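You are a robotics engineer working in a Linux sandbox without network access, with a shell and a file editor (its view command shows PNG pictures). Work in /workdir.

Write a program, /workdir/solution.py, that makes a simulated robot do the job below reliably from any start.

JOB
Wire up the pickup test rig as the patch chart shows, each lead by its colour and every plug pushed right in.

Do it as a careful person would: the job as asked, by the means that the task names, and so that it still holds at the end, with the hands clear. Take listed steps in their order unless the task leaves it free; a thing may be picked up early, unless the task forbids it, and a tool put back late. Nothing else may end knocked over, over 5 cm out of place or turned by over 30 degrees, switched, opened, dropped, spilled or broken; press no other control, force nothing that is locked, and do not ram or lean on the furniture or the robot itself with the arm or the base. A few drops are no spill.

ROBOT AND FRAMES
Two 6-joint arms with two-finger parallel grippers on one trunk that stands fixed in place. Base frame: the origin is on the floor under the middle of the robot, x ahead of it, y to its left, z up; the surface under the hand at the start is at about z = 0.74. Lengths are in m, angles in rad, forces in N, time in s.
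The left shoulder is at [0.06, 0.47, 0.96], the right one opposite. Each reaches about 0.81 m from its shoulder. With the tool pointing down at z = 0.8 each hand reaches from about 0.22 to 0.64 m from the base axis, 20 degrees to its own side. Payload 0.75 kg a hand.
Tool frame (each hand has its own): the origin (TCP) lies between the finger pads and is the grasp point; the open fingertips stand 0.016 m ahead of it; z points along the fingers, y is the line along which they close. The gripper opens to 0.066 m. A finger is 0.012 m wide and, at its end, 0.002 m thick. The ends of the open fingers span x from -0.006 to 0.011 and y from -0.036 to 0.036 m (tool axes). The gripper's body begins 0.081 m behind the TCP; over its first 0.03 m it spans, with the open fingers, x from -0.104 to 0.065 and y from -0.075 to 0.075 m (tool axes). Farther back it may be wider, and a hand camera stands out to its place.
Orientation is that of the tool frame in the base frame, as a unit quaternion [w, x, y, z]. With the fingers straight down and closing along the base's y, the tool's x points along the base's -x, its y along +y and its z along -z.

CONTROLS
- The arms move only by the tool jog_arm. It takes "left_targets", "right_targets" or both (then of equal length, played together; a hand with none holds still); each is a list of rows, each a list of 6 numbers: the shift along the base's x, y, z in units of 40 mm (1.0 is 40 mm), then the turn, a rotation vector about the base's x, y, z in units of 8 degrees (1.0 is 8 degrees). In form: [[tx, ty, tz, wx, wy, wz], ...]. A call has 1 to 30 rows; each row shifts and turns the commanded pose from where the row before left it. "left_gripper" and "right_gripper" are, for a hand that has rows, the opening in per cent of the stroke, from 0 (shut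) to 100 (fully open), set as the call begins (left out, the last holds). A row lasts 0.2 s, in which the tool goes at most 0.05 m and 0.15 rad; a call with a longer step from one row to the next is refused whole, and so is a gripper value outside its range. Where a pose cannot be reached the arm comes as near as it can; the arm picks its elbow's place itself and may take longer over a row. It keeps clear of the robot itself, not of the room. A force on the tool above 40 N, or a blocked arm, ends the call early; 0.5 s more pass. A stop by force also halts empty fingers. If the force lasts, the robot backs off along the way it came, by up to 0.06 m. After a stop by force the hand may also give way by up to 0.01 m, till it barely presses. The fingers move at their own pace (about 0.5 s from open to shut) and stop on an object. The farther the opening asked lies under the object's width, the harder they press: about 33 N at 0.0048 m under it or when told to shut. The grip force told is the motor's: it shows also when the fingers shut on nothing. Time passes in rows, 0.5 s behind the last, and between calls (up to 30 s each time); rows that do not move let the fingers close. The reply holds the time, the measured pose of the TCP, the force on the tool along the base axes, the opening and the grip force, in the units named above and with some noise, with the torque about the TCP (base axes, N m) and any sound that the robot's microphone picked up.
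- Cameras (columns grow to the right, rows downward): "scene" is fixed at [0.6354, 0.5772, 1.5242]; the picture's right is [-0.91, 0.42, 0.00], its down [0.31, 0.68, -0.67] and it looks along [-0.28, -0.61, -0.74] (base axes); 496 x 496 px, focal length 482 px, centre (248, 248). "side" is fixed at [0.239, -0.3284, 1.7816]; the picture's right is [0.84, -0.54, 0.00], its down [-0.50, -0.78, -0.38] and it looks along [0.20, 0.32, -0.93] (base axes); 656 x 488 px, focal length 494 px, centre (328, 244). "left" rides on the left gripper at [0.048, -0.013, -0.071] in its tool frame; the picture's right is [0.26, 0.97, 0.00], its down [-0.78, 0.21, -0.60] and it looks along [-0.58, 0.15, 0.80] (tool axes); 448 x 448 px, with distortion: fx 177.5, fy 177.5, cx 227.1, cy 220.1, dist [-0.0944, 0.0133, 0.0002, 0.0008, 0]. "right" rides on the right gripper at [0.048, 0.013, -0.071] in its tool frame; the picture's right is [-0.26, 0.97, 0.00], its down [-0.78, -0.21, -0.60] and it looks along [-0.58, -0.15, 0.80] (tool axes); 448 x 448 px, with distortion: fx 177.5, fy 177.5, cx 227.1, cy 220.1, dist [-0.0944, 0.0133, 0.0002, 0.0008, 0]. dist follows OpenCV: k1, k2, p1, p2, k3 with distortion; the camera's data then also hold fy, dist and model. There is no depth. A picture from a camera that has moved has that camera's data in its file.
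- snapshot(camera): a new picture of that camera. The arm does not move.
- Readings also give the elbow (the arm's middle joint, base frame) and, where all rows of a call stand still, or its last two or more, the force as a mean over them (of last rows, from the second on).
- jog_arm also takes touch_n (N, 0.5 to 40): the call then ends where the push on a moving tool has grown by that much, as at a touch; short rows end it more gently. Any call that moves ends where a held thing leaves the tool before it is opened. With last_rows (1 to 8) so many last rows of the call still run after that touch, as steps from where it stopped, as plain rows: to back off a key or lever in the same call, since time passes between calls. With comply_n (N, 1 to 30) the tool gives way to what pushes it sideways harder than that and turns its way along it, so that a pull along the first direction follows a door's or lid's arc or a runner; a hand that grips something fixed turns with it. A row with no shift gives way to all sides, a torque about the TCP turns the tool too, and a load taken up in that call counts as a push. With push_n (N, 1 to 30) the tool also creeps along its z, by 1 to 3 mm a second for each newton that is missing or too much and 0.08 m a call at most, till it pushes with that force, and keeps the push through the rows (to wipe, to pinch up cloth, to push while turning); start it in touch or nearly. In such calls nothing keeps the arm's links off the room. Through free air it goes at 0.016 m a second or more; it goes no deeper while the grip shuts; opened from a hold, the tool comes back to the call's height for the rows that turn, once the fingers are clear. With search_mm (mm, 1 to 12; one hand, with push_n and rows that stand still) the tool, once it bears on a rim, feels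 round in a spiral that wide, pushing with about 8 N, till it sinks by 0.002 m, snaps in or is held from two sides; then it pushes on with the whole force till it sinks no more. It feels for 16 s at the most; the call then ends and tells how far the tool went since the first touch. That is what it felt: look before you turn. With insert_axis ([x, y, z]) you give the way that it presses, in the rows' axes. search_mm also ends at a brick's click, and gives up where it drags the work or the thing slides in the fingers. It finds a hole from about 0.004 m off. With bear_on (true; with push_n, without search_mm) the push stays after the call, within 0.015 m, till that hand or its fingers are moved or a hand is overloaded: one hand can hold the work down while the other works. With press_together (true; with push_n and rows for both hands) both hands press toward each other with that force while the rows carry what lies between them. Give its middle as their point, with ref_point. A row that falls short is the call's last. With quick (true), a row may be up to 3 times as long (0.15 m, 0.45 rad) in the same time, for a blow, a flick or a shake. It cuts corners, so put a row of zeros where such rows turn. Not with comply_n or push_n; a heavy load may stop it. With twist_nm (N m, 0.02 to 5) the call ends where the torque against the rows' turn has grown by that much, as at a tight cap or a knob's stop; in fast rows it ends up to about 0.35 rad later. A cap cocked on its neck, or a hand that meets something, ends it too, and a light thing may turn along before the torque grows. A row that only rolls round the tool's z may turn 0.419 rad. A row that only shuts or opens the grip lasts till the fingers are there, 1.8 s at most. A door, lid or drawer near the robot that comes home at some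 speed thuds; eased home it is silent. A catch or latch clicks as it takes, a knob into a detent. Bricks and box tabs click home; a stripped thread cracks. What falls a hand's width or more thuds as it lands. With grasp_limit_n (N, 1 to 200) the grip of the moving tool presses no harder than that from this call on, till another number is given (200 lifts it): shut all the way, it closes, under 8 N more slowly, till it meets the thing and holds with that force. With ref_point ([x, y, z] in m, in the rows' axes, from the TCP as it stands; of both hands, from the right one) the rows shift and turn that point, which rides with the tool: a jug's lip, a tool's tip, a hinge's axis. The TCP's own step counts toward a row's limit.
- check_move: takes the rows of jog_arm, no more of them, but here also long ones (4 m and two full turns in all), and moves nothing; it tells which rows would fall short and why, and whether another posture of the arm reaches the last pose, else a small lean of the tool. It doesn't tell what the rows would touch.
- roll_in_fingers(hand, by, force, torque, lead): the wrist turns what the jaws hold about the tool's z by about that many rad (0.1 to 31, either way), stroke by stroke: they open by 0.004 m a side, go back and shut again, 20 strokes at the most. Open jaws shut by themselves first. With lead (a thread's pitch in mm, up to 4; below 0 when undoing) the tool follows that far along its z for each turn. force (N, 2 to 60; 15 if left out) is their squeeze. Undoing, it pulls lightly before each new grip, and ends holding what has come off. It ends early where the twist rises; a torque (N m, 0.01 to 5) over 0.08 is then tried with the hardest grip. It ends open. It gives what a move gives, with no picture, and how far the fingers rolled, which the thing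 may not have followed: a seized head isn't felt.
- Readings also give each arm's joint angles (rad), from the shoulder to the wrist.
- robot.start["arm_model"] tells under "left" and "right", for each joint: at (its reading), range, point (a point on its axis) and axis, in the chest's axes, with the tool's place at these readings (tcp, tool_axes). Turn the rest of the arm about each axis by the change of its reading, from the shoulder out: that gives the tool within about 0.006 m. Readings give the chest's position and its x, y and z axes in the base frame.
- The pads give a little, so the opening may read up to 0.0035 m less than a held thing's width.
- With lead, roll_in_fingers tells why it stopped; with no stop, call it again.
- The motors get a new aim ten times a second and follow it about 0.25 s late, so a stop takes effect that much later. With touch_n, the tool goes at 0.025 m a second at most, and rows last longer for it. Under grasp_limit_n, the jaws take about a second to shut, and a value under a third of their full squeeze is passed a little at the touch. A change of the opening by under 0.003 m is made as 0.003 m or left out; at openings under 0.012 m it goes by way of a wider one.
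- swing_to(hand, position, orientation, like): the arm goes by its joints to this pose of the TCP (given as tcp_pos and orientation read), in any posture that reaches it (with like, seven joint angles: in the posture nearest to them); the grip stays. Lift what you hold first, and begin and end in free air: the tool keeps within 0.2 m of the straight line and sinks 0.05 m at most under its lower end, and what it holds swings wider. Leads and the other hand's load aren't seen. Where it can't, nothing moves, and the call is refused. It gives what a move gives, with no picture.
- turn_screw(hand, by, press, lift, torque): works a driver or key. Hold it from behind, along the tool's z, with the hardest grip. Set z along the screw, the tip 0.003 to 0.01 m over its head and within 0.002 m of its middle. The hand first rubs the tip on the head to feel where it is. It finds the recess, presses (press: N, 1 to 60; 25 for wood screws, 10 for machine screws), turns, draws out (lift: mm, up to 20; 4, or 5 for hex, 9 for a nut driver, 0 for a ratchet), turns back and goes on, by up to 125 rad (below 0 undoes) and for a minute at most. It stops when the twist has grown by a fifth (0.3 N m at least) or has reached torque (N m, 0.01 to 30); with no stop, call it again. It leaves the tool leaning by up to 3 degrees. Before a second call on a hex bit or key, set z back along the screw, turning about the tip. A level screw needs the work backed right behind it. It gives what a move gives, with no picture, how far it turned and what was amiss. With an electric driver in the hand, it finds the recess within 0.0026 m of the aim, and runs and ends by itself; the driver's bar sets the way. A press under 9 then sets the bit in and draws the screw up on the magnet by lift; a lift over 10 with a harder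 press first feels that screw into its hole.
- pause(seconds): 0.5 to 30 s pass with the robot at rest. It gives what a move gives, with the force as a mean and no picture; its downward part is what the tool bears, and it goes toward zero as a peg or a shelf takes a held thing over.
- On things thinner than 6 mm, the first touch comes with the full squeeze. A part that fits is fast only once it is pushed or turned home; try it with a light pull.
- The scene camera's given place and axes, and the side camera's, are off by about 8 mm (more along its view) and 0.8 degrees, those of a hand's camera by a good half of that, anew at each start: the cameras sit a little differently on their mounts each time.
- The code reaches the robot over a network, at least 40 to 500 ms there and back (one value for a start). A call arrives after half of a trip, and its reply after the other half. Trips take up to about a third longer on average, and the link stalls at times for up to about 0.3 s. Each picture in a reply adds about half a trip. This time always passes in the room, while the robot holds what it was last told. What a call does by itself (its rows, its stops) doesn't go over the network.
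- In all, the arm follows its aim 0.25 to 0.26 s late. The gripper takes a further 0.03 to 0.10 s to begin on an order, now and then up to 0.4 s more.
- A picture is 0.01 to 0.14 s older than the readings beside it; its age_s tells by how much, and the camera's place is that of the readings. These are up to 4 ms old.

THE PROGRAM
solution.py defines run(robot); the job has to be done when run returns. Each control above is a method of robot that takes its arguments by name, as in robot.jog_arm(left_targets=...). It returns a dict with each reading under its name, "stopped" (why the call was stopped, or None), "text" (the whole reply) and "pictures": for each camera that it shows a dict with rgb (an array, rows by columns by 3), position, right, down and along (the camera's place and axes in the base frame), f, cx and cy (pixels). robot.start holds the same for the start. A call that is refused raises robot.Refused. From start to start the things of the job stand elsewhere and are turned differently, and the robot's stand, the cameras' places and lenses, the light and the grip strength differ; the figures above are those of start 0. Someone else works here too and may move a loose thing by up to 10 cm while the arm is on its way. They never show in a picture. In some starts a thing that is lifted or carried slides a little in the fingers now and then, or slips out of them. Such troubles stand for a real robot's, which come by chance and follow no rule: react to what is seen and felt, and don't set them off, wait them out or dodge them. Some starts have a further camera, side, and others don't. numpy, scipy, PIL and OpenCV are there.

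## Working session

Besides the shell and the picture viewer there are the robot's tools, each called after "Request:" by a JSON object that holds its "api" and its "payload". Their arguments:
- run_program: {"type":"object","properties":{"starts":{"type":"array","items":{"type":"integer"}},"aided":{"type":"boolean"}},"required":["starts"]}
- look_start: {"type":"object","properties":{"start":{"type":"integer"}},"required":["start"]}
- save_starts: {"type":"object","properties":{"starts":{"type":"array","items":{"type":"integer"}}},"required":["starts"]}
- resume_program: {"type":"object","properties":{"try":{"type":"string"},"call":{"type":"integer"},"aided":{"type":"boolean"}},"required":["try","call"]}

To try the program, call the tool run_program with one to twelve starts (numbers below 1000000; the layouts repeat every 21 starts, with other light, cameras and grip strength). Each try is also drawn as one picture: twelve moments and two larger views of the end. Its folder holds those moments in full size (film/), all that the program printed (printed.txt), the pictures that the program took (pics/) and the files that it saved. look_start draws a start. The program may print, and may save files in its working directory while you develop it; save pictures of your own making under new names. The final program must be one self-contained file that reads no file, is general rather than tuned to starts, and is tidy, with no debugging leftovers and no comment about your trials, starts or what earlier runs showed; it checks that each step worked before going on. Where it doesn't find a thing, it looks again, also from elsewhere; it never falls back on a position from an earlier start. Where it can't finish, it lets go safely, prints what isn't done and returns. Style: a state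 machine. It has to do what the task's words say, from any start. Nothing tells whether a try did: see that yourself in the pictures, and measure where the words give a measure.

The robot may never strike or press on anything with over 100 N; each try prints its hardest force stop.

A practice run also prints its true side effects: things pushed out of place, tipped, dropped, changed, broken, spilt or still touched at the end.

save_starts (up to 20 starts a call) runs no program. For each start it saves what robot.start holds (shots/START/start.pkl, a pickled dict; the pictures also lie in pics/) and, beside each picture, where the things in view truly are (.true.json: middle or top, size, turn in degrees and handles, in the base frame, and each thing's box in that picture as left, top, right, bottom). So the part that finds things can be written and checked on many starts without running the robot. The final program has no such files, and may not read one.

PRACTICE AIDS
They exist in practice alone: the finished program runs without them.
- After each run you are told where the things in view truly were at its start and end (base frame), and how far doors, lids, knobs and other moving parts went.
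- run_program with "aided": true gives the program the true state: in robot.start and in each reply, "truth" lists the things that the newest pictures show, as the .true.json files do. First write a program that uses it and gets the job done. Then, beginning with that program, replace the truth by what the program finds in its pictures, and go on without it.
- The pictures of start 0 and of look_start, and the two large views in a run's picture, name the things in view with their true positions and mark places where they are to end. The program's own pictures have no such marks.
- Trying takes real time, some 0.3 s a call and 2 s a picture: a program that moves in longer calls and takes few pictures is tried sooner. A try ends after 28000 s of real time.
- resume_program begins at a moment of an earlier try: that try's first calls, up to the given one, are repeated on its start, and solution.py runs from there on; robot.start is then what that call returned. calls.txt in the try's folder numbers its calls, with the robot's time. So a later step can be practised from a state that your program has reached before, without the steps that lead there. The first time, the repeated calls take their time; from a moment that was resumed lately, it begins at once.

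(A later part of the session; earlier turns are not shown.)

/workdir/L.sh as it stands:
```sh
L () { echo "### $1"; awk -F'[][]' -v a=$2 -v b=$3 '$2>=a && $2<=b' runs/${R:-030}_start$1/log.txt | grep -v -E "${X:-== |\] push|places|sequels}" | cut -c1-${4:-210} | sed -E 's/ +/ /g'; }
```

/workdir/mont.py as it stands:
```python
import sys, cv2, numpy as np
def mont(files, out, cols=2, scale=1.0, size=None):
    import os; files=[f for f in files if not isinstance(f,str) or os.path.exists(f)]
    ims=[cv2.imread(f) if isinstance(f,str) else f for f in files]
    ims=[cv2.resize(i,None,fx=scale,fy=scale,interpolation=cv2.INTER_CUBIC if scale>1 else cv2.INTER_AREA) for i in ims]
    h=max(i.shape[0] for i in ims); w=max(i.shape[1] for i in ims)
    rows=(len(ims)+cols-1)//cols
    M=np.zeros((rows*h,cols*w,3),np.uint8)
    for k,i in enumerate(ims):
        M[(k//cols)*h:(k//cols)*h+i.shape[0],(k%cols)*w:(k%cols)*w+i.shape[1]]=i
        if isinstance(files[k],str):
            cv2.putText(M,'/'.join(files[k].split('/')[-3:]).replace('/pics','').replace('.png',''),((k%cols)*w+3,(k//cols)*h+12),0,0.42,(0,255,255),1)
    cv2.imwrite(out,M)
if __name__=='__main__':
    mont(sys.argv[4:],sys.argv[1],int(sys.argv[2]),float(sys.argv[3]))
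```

Request:
{"api": "run_program", "payload": {"starts": [21,22,23,24,25,26,27,28,29,30,31,32]}}

```text
start 21: the program ran to its end; ended at 1137 s after 563 calls; force stops 0; side effects: none; picture: runs/032_start21/film.png
truly, at the start (base frame, m): red patch lead middle [0.343, 0.244, 0.743]; red plug middle [0.291, 0.176, 0.746], turned 67.0 degrees; red plug middle [0.328, 0.16, 0.746], turned 66.0 degrees; white patch lead middle [0.425, -0.431, 0.743]; white plug middle [0.394, -0.352, 0.746], turned 98.0 degrees; white plug middle [0.433, -0.346, 0.746], turned 98.0 degrees; blue patch lead middle [0.405, 0.277, 0.743]; blue plug middle [0.372, 0.197, 0.746], turned 82.0 degrees; blue plug middle [0.412, 0.191, 0.746], turned 81.0 degrees; green patch lead middle [0.535, -0.442, 0.743]; green plug middle [0.503, -0.363, 0.746], turned 98.0 degrees; green plug middle [0.543, -0.356, 0.746], turned 99.0 degrees; yellow patch lead middle [0.567, 0.285, 0.743]; yellow plug middle [0.56, 0.2, 0.746], turned 99.0 degrees; yellow plug middle [0.6, 0.206, 0.746], turned 98.0 degrees; purple patch lead middle [0.674, -0.419, 0.743]
truly, at the end (base frame, m): red patch lead middle [0.476, 0.123, 0.831]; red plug middle [0.425, 0.092, 0.792], turned 12.0 degrees; red plug middle [0.49, 0.079, 0.792], turned 11.0 degrees; white patch lead middle [0.485, 0.044, 0.838]; white plug middle [0.432, 0.054, 0.792], turned -95.0 degrees; white plug middle [0.507, -0.009, 0.792], turned 115.0 degrees; blue patch lead middle [0.471, -0.026, 0.817]; blue plug middle [0.523, -0.097, 0.792], turned -52.0 degrees; blue plug middle [0.439, 0.017, 0.792], turned 15.0 degrees; green patch lead middle [0.484, -0.069, 0.837]; green plug middle [0.447,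 -0.026, 0.792], turned -122.0 degrees; green plug middle [0.456, -0.077, 0.792], turned -175.0 degrees; yellow patch lead middle [0.483, -0.176, 0.82]; yellow plug middle [0.475, -0.176, 0.792], turned -48.0 degrees; yellow plug middle [0.464, -0.121, 0.792], turned 101.0 degrees; purple patch lead middle [0.531, -0.23, 0.812]

start 22: the program ran to its end; ended at 1393 s after 638 calls; force stops 1, the hardest at 40 N; side effects: none; picture: runs/032_start22/film.png
truly, at the start (base frame, m): red patch lead middle [0.421, 0.286, 0.743]; red plug middle [0.423, 0.201, 0.746], turned 106.0 degrees; red plug middle [0.461, 0.211, 0.746], turned 105.0 degrees; white patch lead middle [0.355, -0.271, 0.743]; white plug middle [0.301, -0.205, 0.746], turned 116.0 degrees; white plug middle [0.337, -0.187, 0.746], turned 116.0 degrees; blue patch lead middle [0.515, 0.325, 0.743]; blue plug middle [0.496, 0.241, 0.746], turned 92.0 degrees; blue plug middle [0.536, 0.242, 0.746], turned 91.0 degrees; green patch lead middle [0.483, -0.401, 0.743]; green plug middle [0.489, -0.316, 0.746], turned 72.0 degrees; green plug middle [0.527, -0.328, 0.746], turned 73.0 degrees; yellow patch lead middle [0.643, 0.284, 0.743]; yellow plug middle [0.584, 0.221, 0.746], turned 60.0 degrees; yellow plug middle [0.619, 0.201, 0.746], turned 60.0 degrees; purple patch lead middle [0.664, -0.42, 0.743]
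truly, at the end (base frame, m): red patch lead middle [0.557, 0.116, 0.826]; red plug middle [0.5, 0.099, 0.792], turned 3.0 degrees; red plug middle [0.56, 0.07, 0.792], turned -6.0 degrees; white patch lead middle [0.546, 0.04, 0.841]; white plug middle [0.497, 0.061, 0.792], turned -111.0 degrees; white plug middle [0.552, -0.02, 0.793], turned 121.0 degrees; blue patch lead middle [0.513, -0.025, 0.82]; blue plug middle [0.545, -0.109, 0.792], turned -42.0 degrees; blue plug middle [0.494, 0.023, 0.792], turned 6.0 degrees; green patch lead middle [0.512, -0.054, 0.865]; green plug middle [0.49, -0.021, 0.792], turned -171.0 degrees; green plug middle [0.486, -0.073, 0.792], turned 48.0 degrees; yellow patch lead middle [0.52, -0.156, 0.833]; yellow plug middle [0.482, -0.117, 0.792], turned -83.0 degrees; yellow plug middle [0.477, -0.173, 0.792], turned -66.0 degrees; purple patch lead middle [0.512, -0.228, 0.813]

start 23: the program ran to its end; ended at 1659 s after 767 calls; force stops 0; side effects: none; picture: runs/032_start23/film.png
truly, at the start (base frame, m): red patch lead middle [0.452, 0.317, 0.743]; red plug middle [0.445, 0.232, 0.746], turned 100.0 degrees; red plug middle [0.485, 0.238, 0.746], turned 99.0 degrees; white patch lead middle [0.421, -0.42, 0.743]; white plug middle [0.402, -0.337, 0.746], turned 89.0 degrees; white plug middle [0.442, -0.337, 0.746], turned 89.0 degrees; blue patch lead middle [0.541, 0.276, 0.743]; blue plug middle [0.555, 0.191, 0.746], turned 113.0 degrees; blue plug middle [0.592, 0.206, 0.746], turned 113.0 degrees; green patch lead middle [0.577, -0.419, 0.744]; green plug middle [0.544, -0.344, 0.746], turned -169.0 degrees; green plug middle [0.562, -0.336, 0.746], turned -159.0 degrees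; yellow patch lead middle [0.681, 0.306, 0.743]; yellow plug middle [0.649, 0.226, 0.746], turned 82.0 degrees; yellow plug middle [0.689, 0.22, 0.746], turned 81.0 degrees; purple patch lead middle [0.622, -0.435, 0.743]
truly, at the end (base frame, m): red patch lead middle [0.517, 0.11, 0.813]; red plug middle [0.467, 0.087, 0.792], turned -31.0 degrees; red plug middle [0.533, 0.078, 0.792], turned 11.0 degrees; white patch lead middle [0.534, 0.048, 0.833]; white plug middle [0.476, 0.05, 0.792], turned -99.0 degrees; white plug middle [0.554, -0.009, 0.792], turned -146.0 degrees; blue patch lead middle [0.519, -0.027, 0.819]; blue plug middle [0.575, -0.096, 0.792], turned -34.0 degrees; blue plug middle [0.485, 0.013, 0.792], turned 10.0 degrees; green patch lead middle [0.508, -0.018, 0.834]; green plug middle [0.495, -0.03, 0.792], turned -101.0 degrees; green plug middle [0.508, -0.08, 0.792], turned -96.0 degrees; yellow patch lead middle [0.471, -0.164, 0.799]; yellow plug middle [0.466, -0.195, 0.747], turned -1.0 degrees; yellow plug middle [0.531, -0.178, 0.792], turned -87.0 degrees; purple patch lead middle [0.597, -0.24, 0.844]
Not done: no plug is seated in VOLUME OUT.

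start 24: the program ran to its end; ended at 1231 s after 575 calls; force stops 0; side effects: none; picture: runs/032_start24/film.png
truly, at the start (base frame, m): red patch lead middle [0.448, 0.299, 0.743]; red plug middle [0.389, 0.233, 0.746], turned 157.0 degrees; red plug middle [0.429, 0.219, 0.746], turned 123.0 degrees; white patch lead middle [0.306, -0.362, 0.743]; white plug middle [0.329, -0.28, 0.746], turned 61.0 degrees; white plug middle [0.364, -0.299, 0.746], turned 62.0 degrees; blue patch lead middle [0.538, 0.267, 0.747]; blue plug middle [0.487, 0.204, 0.746], turned -141.0 degrees; blue plug middle [0.512, 0.191, 0.747], turned 81.0 degrees; green patch lead middle [0.501, -0.413, 0.743]; green plug middle [0.508, -0.328, 0.746], turned 72.0 degrees; green plug middle [0.546, -0.34, 0.746], turned 72.0 degrees; yellow patch lead middle [0.551, 0.32, 0.743]; yellow plug middle [0.56, 0.234, 0.746], turned 19.0 degrees; yellow plug middle [0.597, 0.247, 0.746], turned 109.0 degrees; purple patch lead middle [0.71, -0.406, 0.743]
truly, at the end (base frame, m): red patch lead middle [0.503, 0.094, 0.818]; red plug middle [0.468, 0.099, 0.792], turned -93.0 degrees; red plug middle [0.531, 0.075, 0.792], turned 0.0 degrees; white patch lead middle [0.519, 0.045, 0.839]; white plug middle [0.469, 0.061, 0.792], turned -105.0 degrees; white plug middle [0.53, -0.015, 0.792], turned -179.0 degrees; blue patch lead middle [0.49, -0.026, 0.824]; blue plug middle [0.53, -0.105, 0.792], turned 105.0 degrees; blue plug middle [0.469, 0.023, 0.793], turned -169.0 degrees; green patch lead middle [0.493, -0.05, 0.864]; green plug middle [0.468, -0.021, 0.792], turned -166.0 degrees; green plug middle [0.468, -0.073, 0.792], turned 85.0 degrees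; yellow patch lead middle [0.475, -0.176, 0.823]; yellow plug middle [0.468, -0.173, 0.793], turned -7.0 degrees; yellow plug middle [0.468, -0.117, 0.792], turned 53.0 degrees; purple patch lead middle [0.506, -0.228, 0.812]

start 25: the program ran to its end; ended at 1444 s after 647 calls; force stops 0; side effects: none; picture: runs/032_start25/film.png
truly, at the start (base frame, m): red patch lead middle [0.3, 0.239, 0.743]; red plug middle [0.3, 0.153, 0.746], turned 104.0 degrees; red plug middle [0.339, 0.163, 0.746], turned 104.0 degrees; white patch lead middle [0.367, -0.307, 0.743]; white plug middle [0.299, -0.254, 0.746], turned 129.0 degrees; white plug middle [0.33, -0.229, 0.746], turned 129.0 degrees; blue patch lead middle [0.505, 0.273, 0.743]; blue plug middle [0.508, 0.187, 0.746], turned 105.0 degrees; blue plug middle [0.546, 0.198, 0.746], turned 105.0 degrees; green patch lead middle [0.519, -0.419, 0.743]; green plug middle [0.506, -0.335, 0.746], turned 85.0 degrees; green plug middle [0.546, -0.338, 0.746], turned 86.0 degrees; yellow patch lead middle [0.701, 0.264, 0.743]; yellow plug middle [0.666, 0.186, 0.746], turned 79.0 degrees; yellow plug middle [0.705, 0.178, 0.746], turned 79.0 degrees; purple patch lead middle [0.603, -0.403, 0.743]
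truly, at the end (base frame, m): red patch lead middle [0.538, 0.117, 0.841]; red plug middle [0.484, 0.099, 0.792], turned 4.0 degrees; red plug middle [0.543, 0.068, 0.792], turned -5.0 degrees; white patch lead middle [0.512, 0.047, 0.834]; white plug middle [0.48, 0.061, 0.792], turned -127.0 degrees; white plug middle [0.533, -0.021, 0.792], turned -155.0 degrees; blue patch lead middle [0.5, -0.026, 0.822]; blue plug middle [0.524, -0.11, 0.792], turned -77.0 degrees; blue plug middle [0.476, 0.023, 0.792], turned 13.0 degrees; green patch lead middle [0.503, -0.056, 0.822]; green plug middle [0.471, -0.021, 0.792], turned -171.0 degrees; green plug middle [0.465, -0.072, 0.792], turned 56.0 degrees; yellow patch lead middle [0.488, -0.158, 0.828]; yellow plug middle [0.461, -0.116, 0.792], turned -135.0 degrees; yellow plug middle [0.455, -0.172, 0.792], turned 50.0 degrees; purple patch lead middle [0.501, -0.2, 0.813]

start 26: the program ran to its end; ended at 1393 s after 690 calls; force stops 0; side effects: none; picture: runs/032_start26/film.png
truly, at the start (base frame, m): red patch lead middle [0.32, 0.239, 0.743]; red plug middle [0.34, 0.156, 0.746], turned 118.0 degrees; red plug middle [0.375, 0.174, 0.746], turned 117.0 degrees; white patch lead middle [0.335, -0.333, 0.743]; white plug middle [0.309, -0.252, 0.746], turned 94.0 degrees; white plug middle [0.349, -0.249, 0.746], turned 95.0 degrees; blue patch lead middle [0.509, 0.272, 0.743]; blue plug middle [0.491, 0.188, 0.746], turned 92.0 degrees; blue plug middle [0.531, 0.189, 0.746], turned 92.0 degrees; green patch lead middle [0.493, -0.447, 0.743]; green plug middle [0.508, -0.363, 0.746], turned 66.0 degrees; green plug middle [0.545, -0.379, 0.746], turned 67.0 degrees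; yellow patch lead middle [0.622, 0.244, 0.743]; yellow plug middle [0.589, 0.165, 0.746], turned 80.0 degrees; yellow plug middle [0.628, 0.158, 0.746], turned 80.0 degrees; purple patch lead middle [0.584, -0.432, 0.743]
truly, at the end (base frame, m): red patch lead middle [0.526, 0.08, 0.834]; red plug middle [0.468, 0.062, 0.792], turned -28.0 degrees; red plug middle [0.529, 0.034, 0.793], turned -2.0 degrees; white patch lead middle [0.484, -0.01, 0.816]; white plug middle [0.466, 0.024, 0.792], turned -22.0 degrees; white plug middle [0.524, -0.056, 0.792], turned -172.0 degrees; blue patch lead middle [0.506, -0.069, 0.842]; blue plug middle [0.519, -0.145, 0.793], turned -40.0 degrees; blue plug middle [0.464, -0.015, 0.792], turned -9.0 degrees; green patch lead middle [0.476, -0.092, 0.869]; green plug middle [0.461, -0.058, 0.792], turned -170.0 degrees; green plug middle [0.459, -0.11, 0.792], turned 48.0 degrees; yellow patch lead middle [0.446, -0.167, 0.867]; yellow plug middle [0.453, -0.21, 0.792], turned -25.0 degrees; yellow plug middle [0.456, -0.154, 0.792], turned 134.0 degrees; purple patch lead middle [0.502, -0.286, 0.829]

start 27: the program ran to its end; ended at 1375 s after 618 calls; force stops 0; side effects: none; picture: runs/032_start27/film.png
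truly, at the start (base frame, m): red patch lead middle [0.399, 0.291, 0.746]; red plug middle [0.414, 0.209, 0.746], turned 44.0 degrees; red plug middle [0.373, 0.208, 0.746], turned 149.0 degrees; white patch lead middle [0.367, -0.406, 0.743]; white plug middle [0.345, -0.323, 0.746], turned 92.0 degrees; white plug middle [0.385, -0.322, 0.746], turned 92.0 degrees; blue patch lead middle [0.517, 0.264, 0.743]; blue plug middle [0.518, 0.179, 0.746], turned 174.0 degrees; blue plug middle [0.543, 0.183, 0.746], turned 146.0 degrees; green patch lead middle [0.544, -0.414, 0.743]; green plug middle [0.512, -0.335, 0.746], turned 98.0 degrees; green plug middle [0.552, -0.329, 0.746], turned 99.0 degrees; yellow patch lead middle [0.673, 0.304, 0.743]; yellow plug middle [0.62, 0.236, 0.746], turned 66.0 degrees; yellow plug middle [0.656, 0.219, 0.746], turned 65.0 degrees; purple patch lead middle [0.711, -0.382, 0.743]
truly, at the end (base frame, m): red patch lead middle [0.492, 0.119, 0.837]; red plug middle [0.502, 0.073, 0.792], turned -180.0 degrees; red plug middle [0.441, 0.1, 0.792], turned -179.0 degrees; white patch lead middle [0.501, 0.038, 0.821]; white plug middle [0.499, -0.017, 0.792], turned -105.0 degrees; white plug middle [0.44, 0.061, 0.792], turned 161.0 degrees; blue patch lead middle [0.465, -0.028, 0.816]; blue plug middle [0.495, -0.107, 0.792], turned -83.0 degrees; blue plug middle [0.438, 0.023, 0.792], turned 16.0 degrees; green patch lead middle [0.465, -0.028, 0.82]; green plug middle [0.437, -0.02, 0.792], turned -164.0 degrees; green plug middle [0.435, -0.072, 0.792], turned 58.0 degrees; yellow patch lead middle [0.459, -0.171, 0.836]; yellow plug middle [0.431, -0.172, 0.792], turned -27.0 degrees; yellow plug middle [0.433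, -0.117, 0.792], turned -3.0 degrees; purple patch lead middle [0.467, -0.208, 0.813]

start 28: the program ran to its end; ended at 1235 s after 602 calls; force stops 1, the hardest at 40 N; side effects: none; picture: runs/032_start28/film.png
truly, at the start (base frame, m): red patch lead middle [0.452, 0.247, 0.743]; red plug middle [0.393, 0.185, 0.746], turned 109.0 degrees; red plug middle [0.427, 0.165, 0.746], turned 110.0 degrees; white patch lead middle [0.37, -0.451, 0.743]; white plug middle [0.36, -0.366, 0.746], turned 83.0 degrees; white plug middle [0.4, -0.371, 0.746], turned 84.0 degrees; blue patch lead middle [0.469, 0.264, 0.747]; blue plug middle [0.491, 0.182, 0.747], turned 95.0 degrees; blue plug middle [0.515, 0.203, 0.746], turned -41.0 degrees; green patch lead middle [0.553, -0.438, 0.743]; green plug middle [0.496, -0.374, 0.746], turned 119.0 degrees; green plug middle [0.531, -0.355, 0.746], turned 119.0 degrees; yellow patch lead middle [0.591, 0.238, 0.743]; yellow plug middle [0.583, 0.157, 0.746], turned 38.0 degrees; yellow plug middle [0.615, 0.153, 0.746], turned -22.0 degrees; purple patch lead middle [0.644, -0.437, 0.743]
truly, at the end (base frame, m): red patch lead middle [0.49, 0.058, 0.815]; red plug middle [0.445, 0.054, 0.792], turned -85.0 degrees; red plug middle [0.509, 0.034, 0.792], turned 6.0 degrees; white patch lead middle [0.494, 0.01, 0.835]; white plug middle [0.448, 0.016, 0.792], turned -99.0 degrees; white plug middle [0.516, -0.055, 0.792], turned -119.0 degrees; blue patch lead middle [0.479, -0.067, 0.819]; blue plug middle [0.523, -0.145, 0.792], turned -42.0 degrees; blue plug middle [0.451, -0.022, 0.792], turned 3.0 degrees; green patch lead middle [0.484, -0.067, 0.828]; green plug middle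 [0.455, -0.066, 0.792], turned -164.0 degrees; green plug middle [0.459, -0.118, 0.792], turned 58.0 degrees; yellow patch lead middle [0.495, -0.183, 0.859]; yellow plug middle [0.466, -0.218, 0.792], turned -2.0 degrees; yellow plug middle [0.462, -0.162, 0.792], turned 139.0 degrees; purple patch lead middle [0.521, -0.267, 0.813]

start 29: the program ran to its end; ended at 948 s after 483 calls; force stops 0; side effects: none; picture: runs/032_start29/film.png
truly, at the start (base frame, m): red patch lead middle [0.423, 0.331, 0.743]; red plug middle [0.405, 0.247, 0.746], turned 92.0 degrees; red plug middle [0.445, 0.248, 0.746], turned 92.0 degrees; white patch lead middle [0.348, -0.408, 0.743]; white plug middle [0.353, -0.323, 0.746], turned 74.0 degrees; white plug middle [0.391, -0.334, 0.746], turned 74.0 degrees; blue patch lead middle [0.534, 0.315, 0.743]; blue plug middle [0.49, 0.241, 0.746], turned 73.0 degrees; blue plug middle [0.528, 0.229, 0.746], turned 72.0 degrees; green patch lead middle [0.51, -0.434, 0.743]; green plug middle [0.494, -0.35, 0.746], turned 87.0 degrees; green plug middle [0.534, -0.352, 0.746], turned 87.0 degrees; yellow patch lead middle [0.634, 0.303, 0.743]; yellow plug middle [0.589, 0.23, 0.746], turned 71.0 degrees; yellow plug middle [0.627, 0.217, 0.746], turned 71.0 degrees; purple patch lead middle [0.642, -0.38, 0.743]
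truly, at the end (base frame, m): red patch lead middle [0.542, 0.119, 0.817]; red plug middle [0.485, 0.115, 0.792], turned -43.0 degrees; red plug middle [0.54, 0.079, 0.792], turned -6.0 degrees; white patch lead middle [0.52, 0.052, 0.837]; white plug middle [0.477, 0.078, 0.792], turned -138.0 degrees; white plug middle [0.522, -0.009, 0.792], turned 126.0 degrees; blue patch lead middle [0.485, -0.014, 0.817]; blue plug middle [0.503, -0.097, 0.792], turned -79.0 degrees; blue plug middle [0.469, 0.041, 0.792], turned 13.0 degrees; green patch lead middle [0.49, -0.014, 0.826]; green plug middle [0.46, -0.002, 0.792], turned -171.0 degrees; green plug middle [0.449, -0.053, 0.792], turned 89.0 degrees; yellow patch lead middle [0.459, -0.146, 0.817]; yellow plug middle [0.428, -0.151, 0.792], turned -50.0 degrees; yellow plug middle [0.44, -0.097, 0.792], turned 131.0 degrees; purple patch lead middle [0.457, -0.21, 0.813]

start 30: the program ran to its end; ended at 1338 s after 605 calls; force stops 1, the hardest at 40 N; side effects: none; picture: runs/032_start30/film.png
truly, at the start (base frame, m): red patch lead middle [0.408, 0.204, 0.743]; red plug middle [0.352, 0.139, 0.746], turned 63.0 degrees; red plug middle [0.388, 0.121, 0.746], turned 63.0 degrees; white patch lead middle [0.353, -0.371, 0.743]; white plug middle [0.311, -0.296, 0.746], turned 105.0 degrees; white plug middle [0.35, -0.285, 0.746], turned 106.0 degrees; blue patch lead middle [0.489, 0.268, 0.743]; blue plug middle [0.504, 0.183, 0.746], turned 114.0 degrees; blue plug middle [0.541, 0.199, 0.746], turned 114.0 degrees; green patch lead middle [0.542, -0.415, 0.743]; green plug middle [0.492, -0.346, 0.746], turned 112.0 degrees; green plug middle [0.529, -0.33, 0.746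], turned 113.0 degrees; yellow patch lead middle [0.587, 0.274, 0.743]; yellow plug middle [0.604, 0.19, 0.746], turned 114.0 degrees; yellow plug middle [0.64, 0.206, 0.746], turned 114.0 degrees; purple patch lead middle [0.611, -0.416, 0.743]
truly, at the end (base frame, m): red patch lead middle [0.551, 0.116, 0.831]; red plug middle [0.495, 0.092, 0.792], turned 7.0 degrees; red plug middle [0.558, 0.072, 0.792], turned -2.0 degrees; white patch lead middle [0.541, 0.043, 0.833]; white plug middle [0.497, 0.054, 0.793], turned -112.0 degrees; white plug middle [0.564, -0.018, 0.792], turned 157.0 degrees; blue patch lead middle [0.525, -0.03, 0.818]; blue plug middle [0.569, -0.108, 0.792], turned -39.0 degrees; blue plug middle [0.499, 0.016, 0.792], turned -7.0 degrees; green patch lead middle [0.538, -0.045, 0.831]; green plug middle [0.502, -0.028, 0.793], turned -168.0 degrees; green plug middle [0.505, -0.08, 0.792], turned 47.0 degrees; yellow patch lead middle [0.511, -0.143, 0.871]; yellow plug middle [0.511, -0.18, 0.792], turned -1.0 degrees; yellow plug middle [0.508, -0.124, 0.792], turned -174.0 degrees; purple patch lead middle [0.567, -0.251, 0.828]

start 31: the program ran to its end; ended at 1837 s after 873 calls; force stops 0; side effects: none; picture: runs/032_start31/film.png
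truly, at the start (base frame, m): red patch lead middle [0.439, 0.3, 0.743]; red plug middle [0.401, 0.223, 0.746], turned 78.0 degrees; red plug middle [0.44, 0.214, 0.746], turned 77.0 degrees; white patch lead middle [0.362, -0.368, 0.743]; white plug middle [0.331, -0.288, 0.746], turned 98.0 degrees; white plug middle [0.371, -0.283, 0.746], turned 98.0 degrees; blue patch lead middle [0.502, 0.285, 0.743]; blue plug middle [0.487, 0.201, 0.746], turned 94.0 degrees; blue plug middle [0.527, 0.203, 0.746], turned 94.0 degrees; green patch lead middle [0.51, -0.446, 0.743]; green plug middle [0.51, -0.36, 0.746], turned 77.0 degrees; green plug middle [0.549, -0.369, 0.746], turned 77.0 degrees; yellow patch lead middle [0.691, 0.281, 0.743]; yellow plug middle [0.627, 0.223, 0.746], turned 55.0 degrees; yellow plug middle [0.66, 0.2, 0.746], turned 55.0 degrees; purple patch lead middle [0.578, -0.385, 0.743]
truly, at the end (base frame, m): red patch lead middle [0.536, 0.081, 0.815]; red plug middle [0.549, 0.087, 0.792], turned 48.0 degrees; red plug middle [0.487, 0.111, 0.792], turned -55.0 degrees; white patch lead middle [0.527, 0.028, 0.814]; white plug middle [0.487, 0.073, 0.792], turned -67.0 degrees; white plug middle [0.549, -0.003, 0.792], turned -171.0 degrees; blue patch lead middle [0.516, -0.014, 0.818]; blue plug middle [0.548, -0.093, 0.792], turned -68.0 degrees; blue plug middle [0.487, 0.035, 0.792], turned 17.0 degrees; green patch lead middle [0.52, -0.047, 0.821]; green plug middle [0.487, -0.009, 0.793], turned -171.0 degrees; green plug middle [0.486, -0.061, 0.792], turned 52.0 degrees; yellow patch lead middle [0.439, -0.185, 0.791]; yellow plug middle [0.386, -0.103, 0.746], turned -143.0 degrees; yellow plug middle [0.485, -0.161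, 0.792], turned -113.0 degrees; purple patch lead middle [0.536, -0.229, 0.816]
Not done: no plug is seated in VOLUME OUT.

start 32: the program ran to its end; ended at 1309 s after 554 calls; force stops 0; side effects: none; picture: runs/032_start32/film.png
truly, at the start (base frame, m): red patch lead middle [0.364, 0.297, 0.743]; red plug middle [0.337, 0.215, 0.746], turned 86.0 degrees; red plug middle [0.377, 0.212, 0.746], turned 85.0 degrees; white patch lead middle [0.369, -0.388, 0.743]; white plug middle [0.379, -0.303, 0.746], turned 70.0 degrees; white plug middle [0.416, -0.317, 0.746], turned 71.0 degrees; blue patch lead middle [0.53, 0.321, 0.743]; blue plug middle [0.485, 0.248, 0.746], turned 72.0 degrees; blue plug middle [0.522, 0.235, 0.746], turned 72.0 degrees; green patch lead middle [0.495, -0.45, 0.743]; green plug middle [0.486, -0.365, 0.746], turned 83.0 degrees; green plug middle [0.525, -0.37, 0.746], turned 83.0 degrees; yellow patch lead middle [0.673, 0.256, 0.743]; yellow plug middle [0.685, 0.171, 0.746], turned 111.0 degrees; yellow plug middle [0.722, 0.185, 0.746], turned 111.0 degrees; purple patch lead middle [0.595, -0.418, 0.743]
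truly, at the end (base frame, m): red patch lead middle [0.565, 0.139, 0.83]; red plug middle [0.509, 0.12, 0.792], turned 8.0 degrees; red plug middle [0.569, 0.092, 0.792], turned -3.0 degrees; white patch lead middle [0.538, 0.016, 0.812]; white plug middle [0.565, 0.003, 0.792], turned -170.0 degrees; blue patch lead middle [0.55, -0.008, 0.827]; blue plug middle [0.559, -0.088, 0.792], turned -176.0 degrees; blue plug middle [0.504, 0.044, 0.792], turned 15.0 degrees; green patch lead middle [0.524, -0.007, 0.817]; green plug middle [0.502, 0.0, 0.792], turned -169.0 degrees; green plug middle [0.499, -0.052, 0.792], turned 144.0 degrees; yellow patch lead middle [0.487, -0.116, 0.863]; yellow plug middle [0.497, -0.096, 0.792], turned -38.0 degrees; yellow plug middle [0.494, -0.152, 0.792], turned 154.0 degrees; purple patch lead middle [0.543, -0.22, 0.814]; purple plug middle [0.492, -0.196, 0.792], turned -139.0 degrees
```

```bash
cd /workdir; python3 sm.py 032
```

```text
## 032_start21 1132.8 sn NECK; sn S1; st sn S2; x4 sn MIDDLE; 220:REFLY sn S3; st sn BRIDGE; 311:REFLY sn VIN; sn SOUT; lay st sn METER; sn TOUT; lay sn TIN; st sn VOUT;
## 032_start22 1388.6 sn NECK; sn S1; 145!LEFT st st sn gap1.7 S2; x3 st sn MIDDLE; sn S3; st sn BRIDGE; x3 sn SOUT; sn VIN; lay 428:REFLY sn METER; x3 sn TOUT; lay 506!a pose was out of reach lay 525!FORCE lay 566:REFLY sn TIN; st sn VOUT;
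## 032_start23 1654.5 st sn NECK; x3 sn S1; sn S2; st sn MIDDLE; sn S3; st sn BRIDGE; sn SOUT; st sn VIN; st sn METER; sn TOUT; lay 463!notthere lay sn TIN; 526!LEFT 532!noway 552!LEFT 556:RIG 581!missed 597!missed 615!notthere 631!missed 648!missed 665!missed 678!missed 695!notthere 713!notthere 743!notfound 749!noway 764!missed
## 032_start24 1226.7 63:REFLY x3 sn NECK; st sn S1; sn S2; sn MIDDLE; x3 sn S3; st sn BRIDGE; sn SOUT; 366!LEFT st sn VIN; lay sn METER; st sn TOUT; lay sn TIN; sn VOUT;
## 032_start25 1439.3 st sn NECK; st sn S1; 195!the plug has turned in the fin lay sn S2; sn MIDDLE; sn S3; st sn BRIDGE; st sn SOUT; st sn VIN; sn METER; sn TOUT; lay lay st sn VOUT; 618!LEFT sn TIN;
## 032_start26 1388.7 st sn NECK; st 127!the plug is not in its socket sn S1; 227!LEFT st 236!the plug is not in its socket 252!badgrip lay sn S2; 309!badgrip lay sn gap1.5 MIDDLE; sn S3; st sn BRIDGE; sn SOUT; st sn VIN; sn METER; 570!LEFT st sn TOUT; lay sn TIN; 655!LEFT sn VOUT;
## 032_start27 1369.6 sn NECK; sn S1; x13 st 192!the plug is not in its socket lay 222!notthere sn gap2.5 S2; st sn MIDDLE; sn S3; sn BRIDGE; st sn SOUT; sn VIN; lay x3 sn METER; sn TOUT; lay 546!a pose was out of reach lay sn TIN; sn VOUT;
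## 032_start28 1230.7 x3 sn NECK; x3 sn S1; sn S2; st sn MIDDLE; sn S3; st sn BRIDGE; x3 sn SOUT; sn VIN; 402!FORCE st sn METER; st sn TOUT; lay st sn TIN; x3 st sn VOUT;
## 032_start29 943.6 sn NECK; sn S1; 147!LEFT st sn S2; sn MIDDLE; sn S3; sn BRIDGE; sn SOUT; 305!slipped sn VIN; sn METER; sn TOUT; st sn TIN; sn VOUT;
## 032_start30 1333.6 sn NECK; st sn S1; st st sn S2; 199!notthere sn MIDDLE; st st sn S3; sn BRIDGE; sn SOUT; sn VIN; st sn METER; 485!FORCE st sn TOUT; lay sn TIN; x3 sn VOUT;
## 032_start31 1832.2 x3 st 95!the plug is not in its socket 105!notthere sn NECK; st sn S1; 207!missed sn MIDDLE; sn S2; x4 sn S3; sn BRIDGE; st sn SOUT; sn VIN; st sn METER; st sn TOUT; lay 572!badgrip lay st sn TIN; lay lay lay lay lay lay 737!notthere lay lay lay lay lay lay lay lay
## 032_start32 1304.0 st sn NECK; sn S1; sn MIDDLE; sn S2; sn S3; st sn BRIDGE; sn SOUT; st sn VIN; sn METER; st sn TOUT; lay sn TIN; st sn VOUT;
```

```bash
cd /workdir; . L.sh; export X='sequels|== |peck|cords|hole|\] push'; R=032 L 23 486 620 200
```

```text
### 23
[486] guesses ['<[-196.6 -196.8 -36. ] yaw -167 dip -0.0 s 0.83>', '<[-196.2 -222.6 -36. ] yaw -141 dip 0.0 s 0.83>', '<[-159.7 -183.9 -36. ] yaw -64 dip 0.0 s 0.60>']
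[488] plugs ['<[-196.2 -196.6 -35.6] yaw -169 dip -0.9 s 0.80>', '<[-196.1 -221.1 -31.8] yaw -131 dip 21.8 s 0.80>', '<[-182.7 -130.4 -12.8] yaw 123 dip 21.1 s 0.59>'] ['<[-196.2 -196.7 -35.4] yaw
[488] plan 192 4.41 <[-196.3 -220.9 -31.9] yaw -131 dip 20.5 s 0.80> right tilt 32 z [-0.094 -0.1759 -0.9799] rest None
[490] measure <[-196.7 -221.3 -32.7] yaw -131 dip 19.3 s 0.79> <[-196.8 -221.3 -32.4] yaw -130 dip 19.1 s 0.79> shift [0.8 0.1 0.2] base [np.float64(0.5)]
[494] width 0.0109 28.3 passes 1 miss [-0.3 0.4 0.7]
[495] inhand 0.85 [ 0.5 0.5 -0. ] 0.0109
[496] way 0.94 yaw -15 [ 0.81 0.61 1.84 -1.72 0.71 2.31]
[496] landing [-160. -108. -42.]
[501] inhand 0.93 [-1.2 0.2 0. ] 0.0109
[510] SNAP TONE IN attempt 4
[513] standing 0
[513] SEATED TONE IN attempt 4
[516] guesses ['<[ -99.2 -104.8 -36. ] yaw -95 dip 0.0 s 0.82>', '<[-84.5 -46.5 6. ] yaw 26 dip -0.0 s 0.68>']
[518] plugs ['<[-103.3 -100.8 -26.3] yaw -92 dip 24.4 s 0.84>'] ['<[-102.2 -100.1 -28. ] yaw -88 dip 28.6 s 0.84>']
[518] places [(np.float64(2.4), [-150.0, 26.0]), (np.float64(2.5), [-170.0, -25.0]), (np.float64(2.7), [-147.0, -20.0]), (np.float64(2.9), [-164.0, -70.0]), (np.float64(3.3), [-157.0, -112.0])]
[518] plan 2 6.08 <[-102.2 -100.1 -28. ] yaw -88 dip 28.6 s 0.84> right tilt 45 z [ 0.7656 -0.0745 -0.6389] rest <[-150.3 25.8 -20.3] yaw 74 dip 40.1 s 0.00>
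[520] measure <[-102.1 -103.3 -28.8] yaw -89 dip 25.5 s 0.85> <[-102.2 -103.1 -29.2] yaw -88 dip 28.2 s 0.85> shift [ 3.3 -0.3 -0.1] base [np.float64(0.63)]
[525] width 0.0198 28.0 passes 2 miss [ 4.1 0.2 -0.5]
[526] SETBACK yellow stopped in row 3 (right hand): the held thing left the tool; the commanded pose is now the measured one 
[530] guesses ['<[-104.7 -90.8 6. ] yaw -88 dip -0.0 s 0.87>', '<[-54.4 -45.5 6. ] yaw 20 dip 0.0 s 0.80>']
[532] plugs ['<[ -99.5 -102.5 -26.5] yaw -87 dip 20.4 s 0.85>'] ['<[ -99.5 -102.2 -27.3] yaw -86 dip 26.2 s 0.85>']
[532] places [(np.float64(2.5), [-150.0, 26.0]), (np.float64(2.7), [-170.0, -25.0]), (np.float64(2.8), [-147.0, -20.0]), (np.float64(3.1), [-164.0, -70.0]), (np.float64(3.6), [-157.0, -112.0])]
[532] SETBACK yellow found no way to take the plug 
[536] guesses []
[538] guesses []
[540] guesses ['<[-86.9 -41.1 6. ] yaw 168 dip 0.0 s 0.74>', '<[ -1.9 -83.1 6. ] yaw -46 dip -0.0 s 0.65>', '<[-62.8 -46.9 6. ] yaw 158 dip 0.0 s 0.64>', '<[-21.7 -65.8 6. ] yaw 145 dip -0.0 s
[542] plugs ['<[-100.9 -87.7 -17. ] yaw -88 dip 12.2 s 0.70>'] ['<[-101.4 -87.7 -16.9] yaw -87 dip 12.5 s 0.70>']
[542] places [(np.float64(2.9), [-150.0, 26.0]), (np.float64(3.1), [-170.0, -25.0]), (np.float64(3.2), [-147.0, -20.0]), (np.float64(3.5), [-164.0, -70.0]), (np.float64(3.8), [-157.0, -112.0])]
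[542] plan 2 8.31 <[-101.4 -87.7 -16.9] yaw -87 dip 12.5 s 0.70> right tilt 45 z [ 0.7979 -0.2214 -0.5607] rest <[-150.3 25.8 -20.3] yaw 74 dip 40.1 s 0.00>
[547] measure <[-100.4 -100.8 -26. ] yaw -89 dip 17.2 s 0.80> <[-101. -100.7 -26.2] yaw -87 dip 24.3 s 0.80> shift [14.8 6.3 -0.2] base [np.float64(0.5)]
[551] width 0.0142 28.6 passes 1 miss [-1.8 1.8 0.6]
[552] SETBACK yellow stopped in row 3 (right hand): the held thing left the tool; the commanded pose is now the measured one 
[556] RIG MOVED [ 0.531 -0.0649 0.7807 0.2436] [ 0.5274 -0.0649 0.7807] 0.2212489171116303
[556] guesses ['<[-113.8 -95.5 6. ] yaw -100 dip 0.0 s 0.89>', '<[ 3.8 -30.5 6. ] yaw 5 dip 0.0 s 0.86>', '<[ 19.2 -29.7 6. ] yaw 3 dip 0.0 s 0.84>', '<[-19. -33.4 6. ] yaw -170 dip -0.0 s
[558] plugs [] []
[560] plugs [] []
[562] guesses ['<[-21.6 -57.7 6. ] yaw -18 dip -0.0 s 0.81>', '<[-32. -54.4 6. ] yaw -17 dip -0.0 s 0.81>', '<[-69. -43.5 6. ] yaw 163 dip -0.0 s 0.68>']
[564] plugs [] []
[566] plugs [] []
[568] guesses ['<[-111.1 -59.6 -36. ] yaw 147 dip -0.0 s 0.76>', '<[-68.8 -74.1 6. ] yaw -23 dip 0.0 s 0.73>', '<[-35.3 -87.5 6. ] yaw -23 dip 0.0 s 0.67>']
[570] plugs [] []
[572] plugs ['<[ -19.1 -106.9 56.4] yaw -135 dip -74.4 s 0.62>'] ['<[ -19.1 -106.7 56.4] yaw -135 dip -73.6 s 0.62>']
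[572] places [(np.float64(3.0), [-174.0, 20.0]), (np.float64(3.2), [-170.0, -25.0]), (np.float64(3.2), [-150.0, 26.0]), (np.float64(3.4), [-147.0, -20.0]), (np.float64(3.5), [-164.0, -70.0])]
[572] plan 81 9.75 <[ -19.1 -106.7 56.4] yaw -135 dip -73.6 s 0.62> right tilt -30 z [ 0.8993 0.3119 -0.3064] rest <[-170. -25.5 -31.8] yaw 90 dip 11.5 s 0.00>
[576] measure <[ -8.4 -104.2 58.7] yaw -45 dip -85.0 s 0.68> <[ -9.2 -104.8 58.7] yaw -61 dip -86.9 s 0.68> shift [-0.1 -2.1 10.1] base [np.float64(0.43)]
[581] width 0.002 27.5 passes 2 miss [0.2 0. 0.2]
[581] SETBACK yellow the fingers missed the plug 
[585] guesses ['<[-25.5 -14. 6. ] yaw 141 dip 0.0 s 0.82>', '<[ 10. -101.5 6. ] yaw -127 dip -0.0 s 0.78>', '<[ 18.4 -90.9 6. ] yaw -110 dip -0.0 s 0.65>', '<[ 21.1 -58. 6. ] yaw 103 dip 
[587] plugs [] []
[589] plugs ['<[ -34.3 -101.6 53.9] yaw -97 dip 45.9 s 0.66>'] ['<[ -34.3 -101.6 53.9] yaw -97 dip 45.9 s 0.66>']
[589] places [(np.float64(3.3), [-164.0, -70.0]), (np.float64(3.4), [-150.0, 26.0]), (np.float64(3.4), [-170.0, -25.0]), (np.float64(3.4), [-147.0, -20.0]), (np.float64(3.9), [-157.0, -112.0])]
[589] plan 355 5.39 <[ -34.3 -101.6 53.9] yaw -97 dip 45.9 s 0.66> right tilt 42 z [ 0.1853 0.0719 -0.98 ] rest None
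[591] measure <[ -33.2 -108.1 49.5] yaw -103 dip 61.8 s 0.65> <[ -33.2 -108.1 49.5] yaw -103 dip 61.7 s 0.65> shift [ 7.6 -2.3 -0.9] base [np.float64(0.66)]
[597] width 0.0026 28.1 passes 3 miss [-2.3 -0.6 0.1]
[597] SETBACK yellow the fingers missed the plug 
[601] guesses ['<[-101.4 22.7 -36. ] yaw -164 dip -0.0 s 0.75>', '<[-36.3 -12.8 6. ] yaw -19 dip -0.0 s 0.69>', '<[ -8.7 -25. 6. ] yaw -25 dip 0.0 s 0.68>']
[603] plugs [] []
[605] plugs [] []
[607] guesses ['<[-44.3 -82.7 6. ] yaw -80 dip 0.0 s 0.77>', '<[-109.7 -27.2 -36. ] yaw 163 dip -0.0 s 0.74>', '<[-90.4 -40.3 6. ] yaw 162 dip -0.0 s 0.71>', '<[-66.7 -48.8 6. ] yaw -22 dip 0.
[609] plugs [] []
[611] plugs ['<[-102.1 -71.8 -15.1] yaw -115 dip 52.0 s 0.66>'] ['<[-102.5 -72. -14.7] yaw -110 dip 54.5 s 0.66>']
[611] places [(np.float64(3.1), [-150.0, 26.0]), (np.float64(3.1), [-170.0, -25.0]), (np.float64(3.6), [-147.0, -20.0]), (np.float64(3.6), [-164.0, -70.0]), (np.float64(3.8), [-157.0, -112.0])]
[611] plan 46 6.83 <[-102.5 -72. -14.7] yaw -110 dip 54.5 s 0.66> right tilt 42 z [ 0.6948 -0.3528 -0.6267] rest None
[615] measure <[-109.3 -67.7 -22.4] yaw 55 dip 81.6 s 0.36> <[-109.8 -68.4 -22.5] yaw 55 dip 74.8 s 0.36> shift [ 5.8 6.7 -7. ] base [np.float64(0.73)]
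[615] SETBACK yellow the plug is not where it was 
[619] guesses ['<[-14.6 -84.2 6. ] yaw -13 dip 0.0 s 0.68>', '<[-37. -78.3 6. ] yaw -17 dip -0.0 s 0.67>', '<[-67. -68.3 6. ] yaw 159 dip 0.0 s 0.64>']
```

```bash
cd /workdir; . L.sh; export X='== |peck|cords|hole|\] push|guesses|measure|width|plugs'; R=032 L 31 605 800 200
```

```text
### 31
[615] STUCK TONE IN attempt 3
[618] standing 2.0
[621] standing 2.3
[626] REGRIP right -22 0.0109
[628] SNAP TONE IN attempt 1
[631] standing 0
[631] SEATED TONE IN attempt 1
[636] places [(np.float64(2.3), [-170.0, -25.0]), (np.float64(2.5), [-147.0, -20.0]), (np.float64(2.6), [-164.0, -70.0]), (np.float64(3.1), [-157.0, -112.0]), (np.float64(3.3), [-142.0, -65.0])]
[636] sequels [('VOLUME OUT', np.float64(0.7), 0)] VOLUME OUT point [ 0. 0. 10.] side 0 skew 0
[636] plan 71 3.59 <[-163.5 -129.3 -35.7] yaw 158 dip -0.4 s 0.92> right tilt 0 z [-0.0059 0.0024 -1. ] rest <[-170. -25.5 -31.8] yaw 90 dip 11.5 s 0.00>
[654] places [(np.float64(2.6), [-170.0, -25.0]), (np.float64(2.8), [-147.0, -20.0]), (np.float64(3.0), [-164.0, -70.0]), (np.float64(3.5), [-142.0, -65.0]), (np.float64(3.6), [-157.0, -112.0])]
[654] sequels [('VOLUME OUT', np.float64(0.9), 0)] VOLUME OUT point [ 0. 0. 11.4] side 0 skew 0
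[654] plan 33 5.58 <[-135.3 -58.6 -37.3] yaw 125 dip -0.8 s 0.91> right tilt -15 z [ 0.1396 -0.2021 -0.9694] rest <[-170. -25.5 -31.8] yaw 90 dip 11.5 s 0.00>
[669] places [(np.float64(2.6), [-170.0, -25.0]), (np.float64(3.0), [-147.0, -20.0]), (np.float64(3.0), [-164.0, -70.0]), (np.float64(3.6), [-157.0, -112.0]), (np.float64(3.6), [-142.0, -65.0])]
[669] sequels [('VOLUME OUT', np.float64(0.9), 0)] VOLUME OUT point [ 0. 0. 11.4] side 0 skew -0.35
[669] plan 18 7.4 <[-128.7 -56. -37.2] yaw 121 dip -1.3 s 0.91> right tilt -15 z [ 0.1872 -0.1475 -0.9712] rest <[-170. -25.5 -31.8] yaw 90 dip 11.5 s 0.00>
[684] places [(np.float64(2.8), [-170.0, -25.0]), (np.float64(3.3), [-164.0, -70.0]), (np.float64(3.5), [-147.0, -20.0]), (np.float64(3.8), [-142.0, -65.0]), (np.float64(3.8), [-157.0, -112.0])]
[684] sequels [('VOLUME OUT', np.float64(1.1), 0)] VOLUME OUT point [ 0. 0. 11.4] side 0 skew -0.35
[684] plan 30 9.16 <[-134. -49.2 -37.3] yaw 128 dip -1.1 s 0.91> right tilt -15 z [ 0.206 -0.1267 -0.9703] rest <[-170. -25.5 -31.8] yaw 90 dip 11.5 s 0.00>
[699] places [(np.float64(3.1), [-164.0, -70.0]), (np.float64(3.2), [-170.0, -25.0]), (np.float64(3.2), [-147.0, -20.0]), (np.float64(3.7), [-157.0, -112.0]), (np.float64(3.8), [-142.0, -65.0])]
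[699] sequels [('VOLUME OUT', np.float64(1.0), 0)] VOLUME OUT point [ 0. 0. 10.] side 0 skew 0
[699] plan 36 10.28 <[-138.7 -52.6 -36.6] yaw 131 dip -0.8 s 0.92> right tilt 0 z [-0.0089 0.0107 -0.9999] rest <[-164. -69.8 -31.8] yaw 104 dip 11.5 s 0.00>
[715] places [(np.float64(3.4), [-170.0, -25.0]), (np.float64(3.6), [-164.0, -70.0]), (np.float64(3.7), [-147.0, -20.0]), (np.float64(3.9), [-142.0, -65.0]), (np.float64(3.9), [-157.0, -112.0])]
[715] sequels [('VOLUME OUT', np.float64(1.0), 0)] VOLUME OUT point [ 0. 0. 11.4] side 0 skew 0
[715] plan 53 11.71 <[-155.1 -77. -36.3] yaw 146 dip -0.5 s 0.92> right tilt -15 z [ 0.206 -0.1411 -0.9683] rest <[-170. -25.5 -31.8] yaw 90 dip 11.5 s 0.00>
[733] sequels [('VOLUME OUT', np.float64(0.9), 0)] VOLUME OUT point [ 0. 0. 13.3] side 0 skew 0.0
[733] plan 9 7.33 <[ -98.6 -161.9 -9.7] yaw 105 dip 27.9 s 0.55> right tilt 42 z [ 0.5168 0.5671 -0.6413] rest None
[737] SETBACK yellow the plug is not where it was 
[744] places [(np.float64(3.1), [-170.0, -25.0]), (np.float64(3.3), [-147.0, -20.0]), (np.float64(3.7), [-164.0, -70.0]), (np.float64(3.7), [-142.0, -65.0]), (np.float64(4.1), [-157.0, -112.0])]
[744] sequels [('VOLUME OUT', np.float64(1.0), 0)] VOLUME OUT point [ 0. 0. 11.4] side 0 skew 0
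[744] plan 28 13.38 <[-137.6 -49.7 -39. ] yaw 129 dip 0.0 s 0.90> right tilt -15 z [ 0.1614 -0.2032 -0.9657] rest <[-170. -25.5 -31.8] yaw 90 dip 11.5 s 0.00>
[762] places [(np.float64(2.9), [-170.0, -25.0]), (np.float64(3.3), [-147.0, -20.0]), (np.float64(3.5), [-164.0, -70.0]), (np.float64(3.6), [-142.0, -65.0]), (np.float64(3.7), [-157.0, -112.0])]
[762] sequels [('VOLUME OUT', np.float64(0.8), 0)] VOLUME OUT point [ 0. 0. 10.] side 0 skew 0
[762] plan 38 14.72 <[-139.5 -54.4 -36.8] yaw 132 dip -0.6 s 0.92> right tilt 0 z [-0.0065 0.0075 -1. ] rest <[-170. -25.5 -31.8] yaw 90 dip 11.5 s 0.00>
[777] places [(np.float64(2.8), [-170.0, -25.0]), (np.float64(2.9), [-147.0, -20.0]), (np.float64(3.0), [-164.0, -70.0]), (np.float64(3.6), [-142.0, -65.0]), (np.float64(3.7), [-157.0, -112.0])]
[777] sequels [('VOLUME OUT', np.float64(0.8), 0)] VOLUME OUT point [ 0. 0. 10.] side 0 skew 0.35
[777] plan 36 16.26 <[-138.9 -55.2 -36.9] yaw 131 dip -0.6 s 0.92> right tilt 0 z [-0.0068 0.008 -0.9999] rest <[-170. -25.5 -31.8] yaw 90 dip 11.5 s 0.00>
[794] places [(np.float64(3.1), [-170.0, -25.0]), (np.float64(3.1), [-147.0, -20.0]), (np.float64(3.2), [-164.0, -70.0]), (np.float64(3.8), [-142.0, -65.0]), (np.float64(3.8), [-157.0, -112.0])]
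[794] sequels [('VOLUME OUT', np.float64(0.9), 0)] VOLUME OUT point [ 0. 0. 10.] side 0 skew 0.35
[794] plan 42 17.69 <[-141.4 -54.3 -36.8] yaw 135 dip -0.8 s 0.92> right tilt 0 z [-0.0099 0.0102 -0.9999] rest <[-170. -25.5 -31.8] yaw 90 dip 11.5 s 0.00>
```

```bash
cd /workdir; pick(){ ls runs/$1/views/*.png | awk -F/ -v a=$2 -v b=$3 '{n=substr($4,1,4)+0; if(n>=a&&n<=b)print}'; }; declare -f pick >> L.sh; python3 mont.py /tmp/m.png 4 0.85 $(pick 032_start23 495 545 | head -12);  python3 mont.py /tmp/m2.png 4 0.85 $(pick 032_start31 630 690 | head -12)
```

```text
(no output)
```

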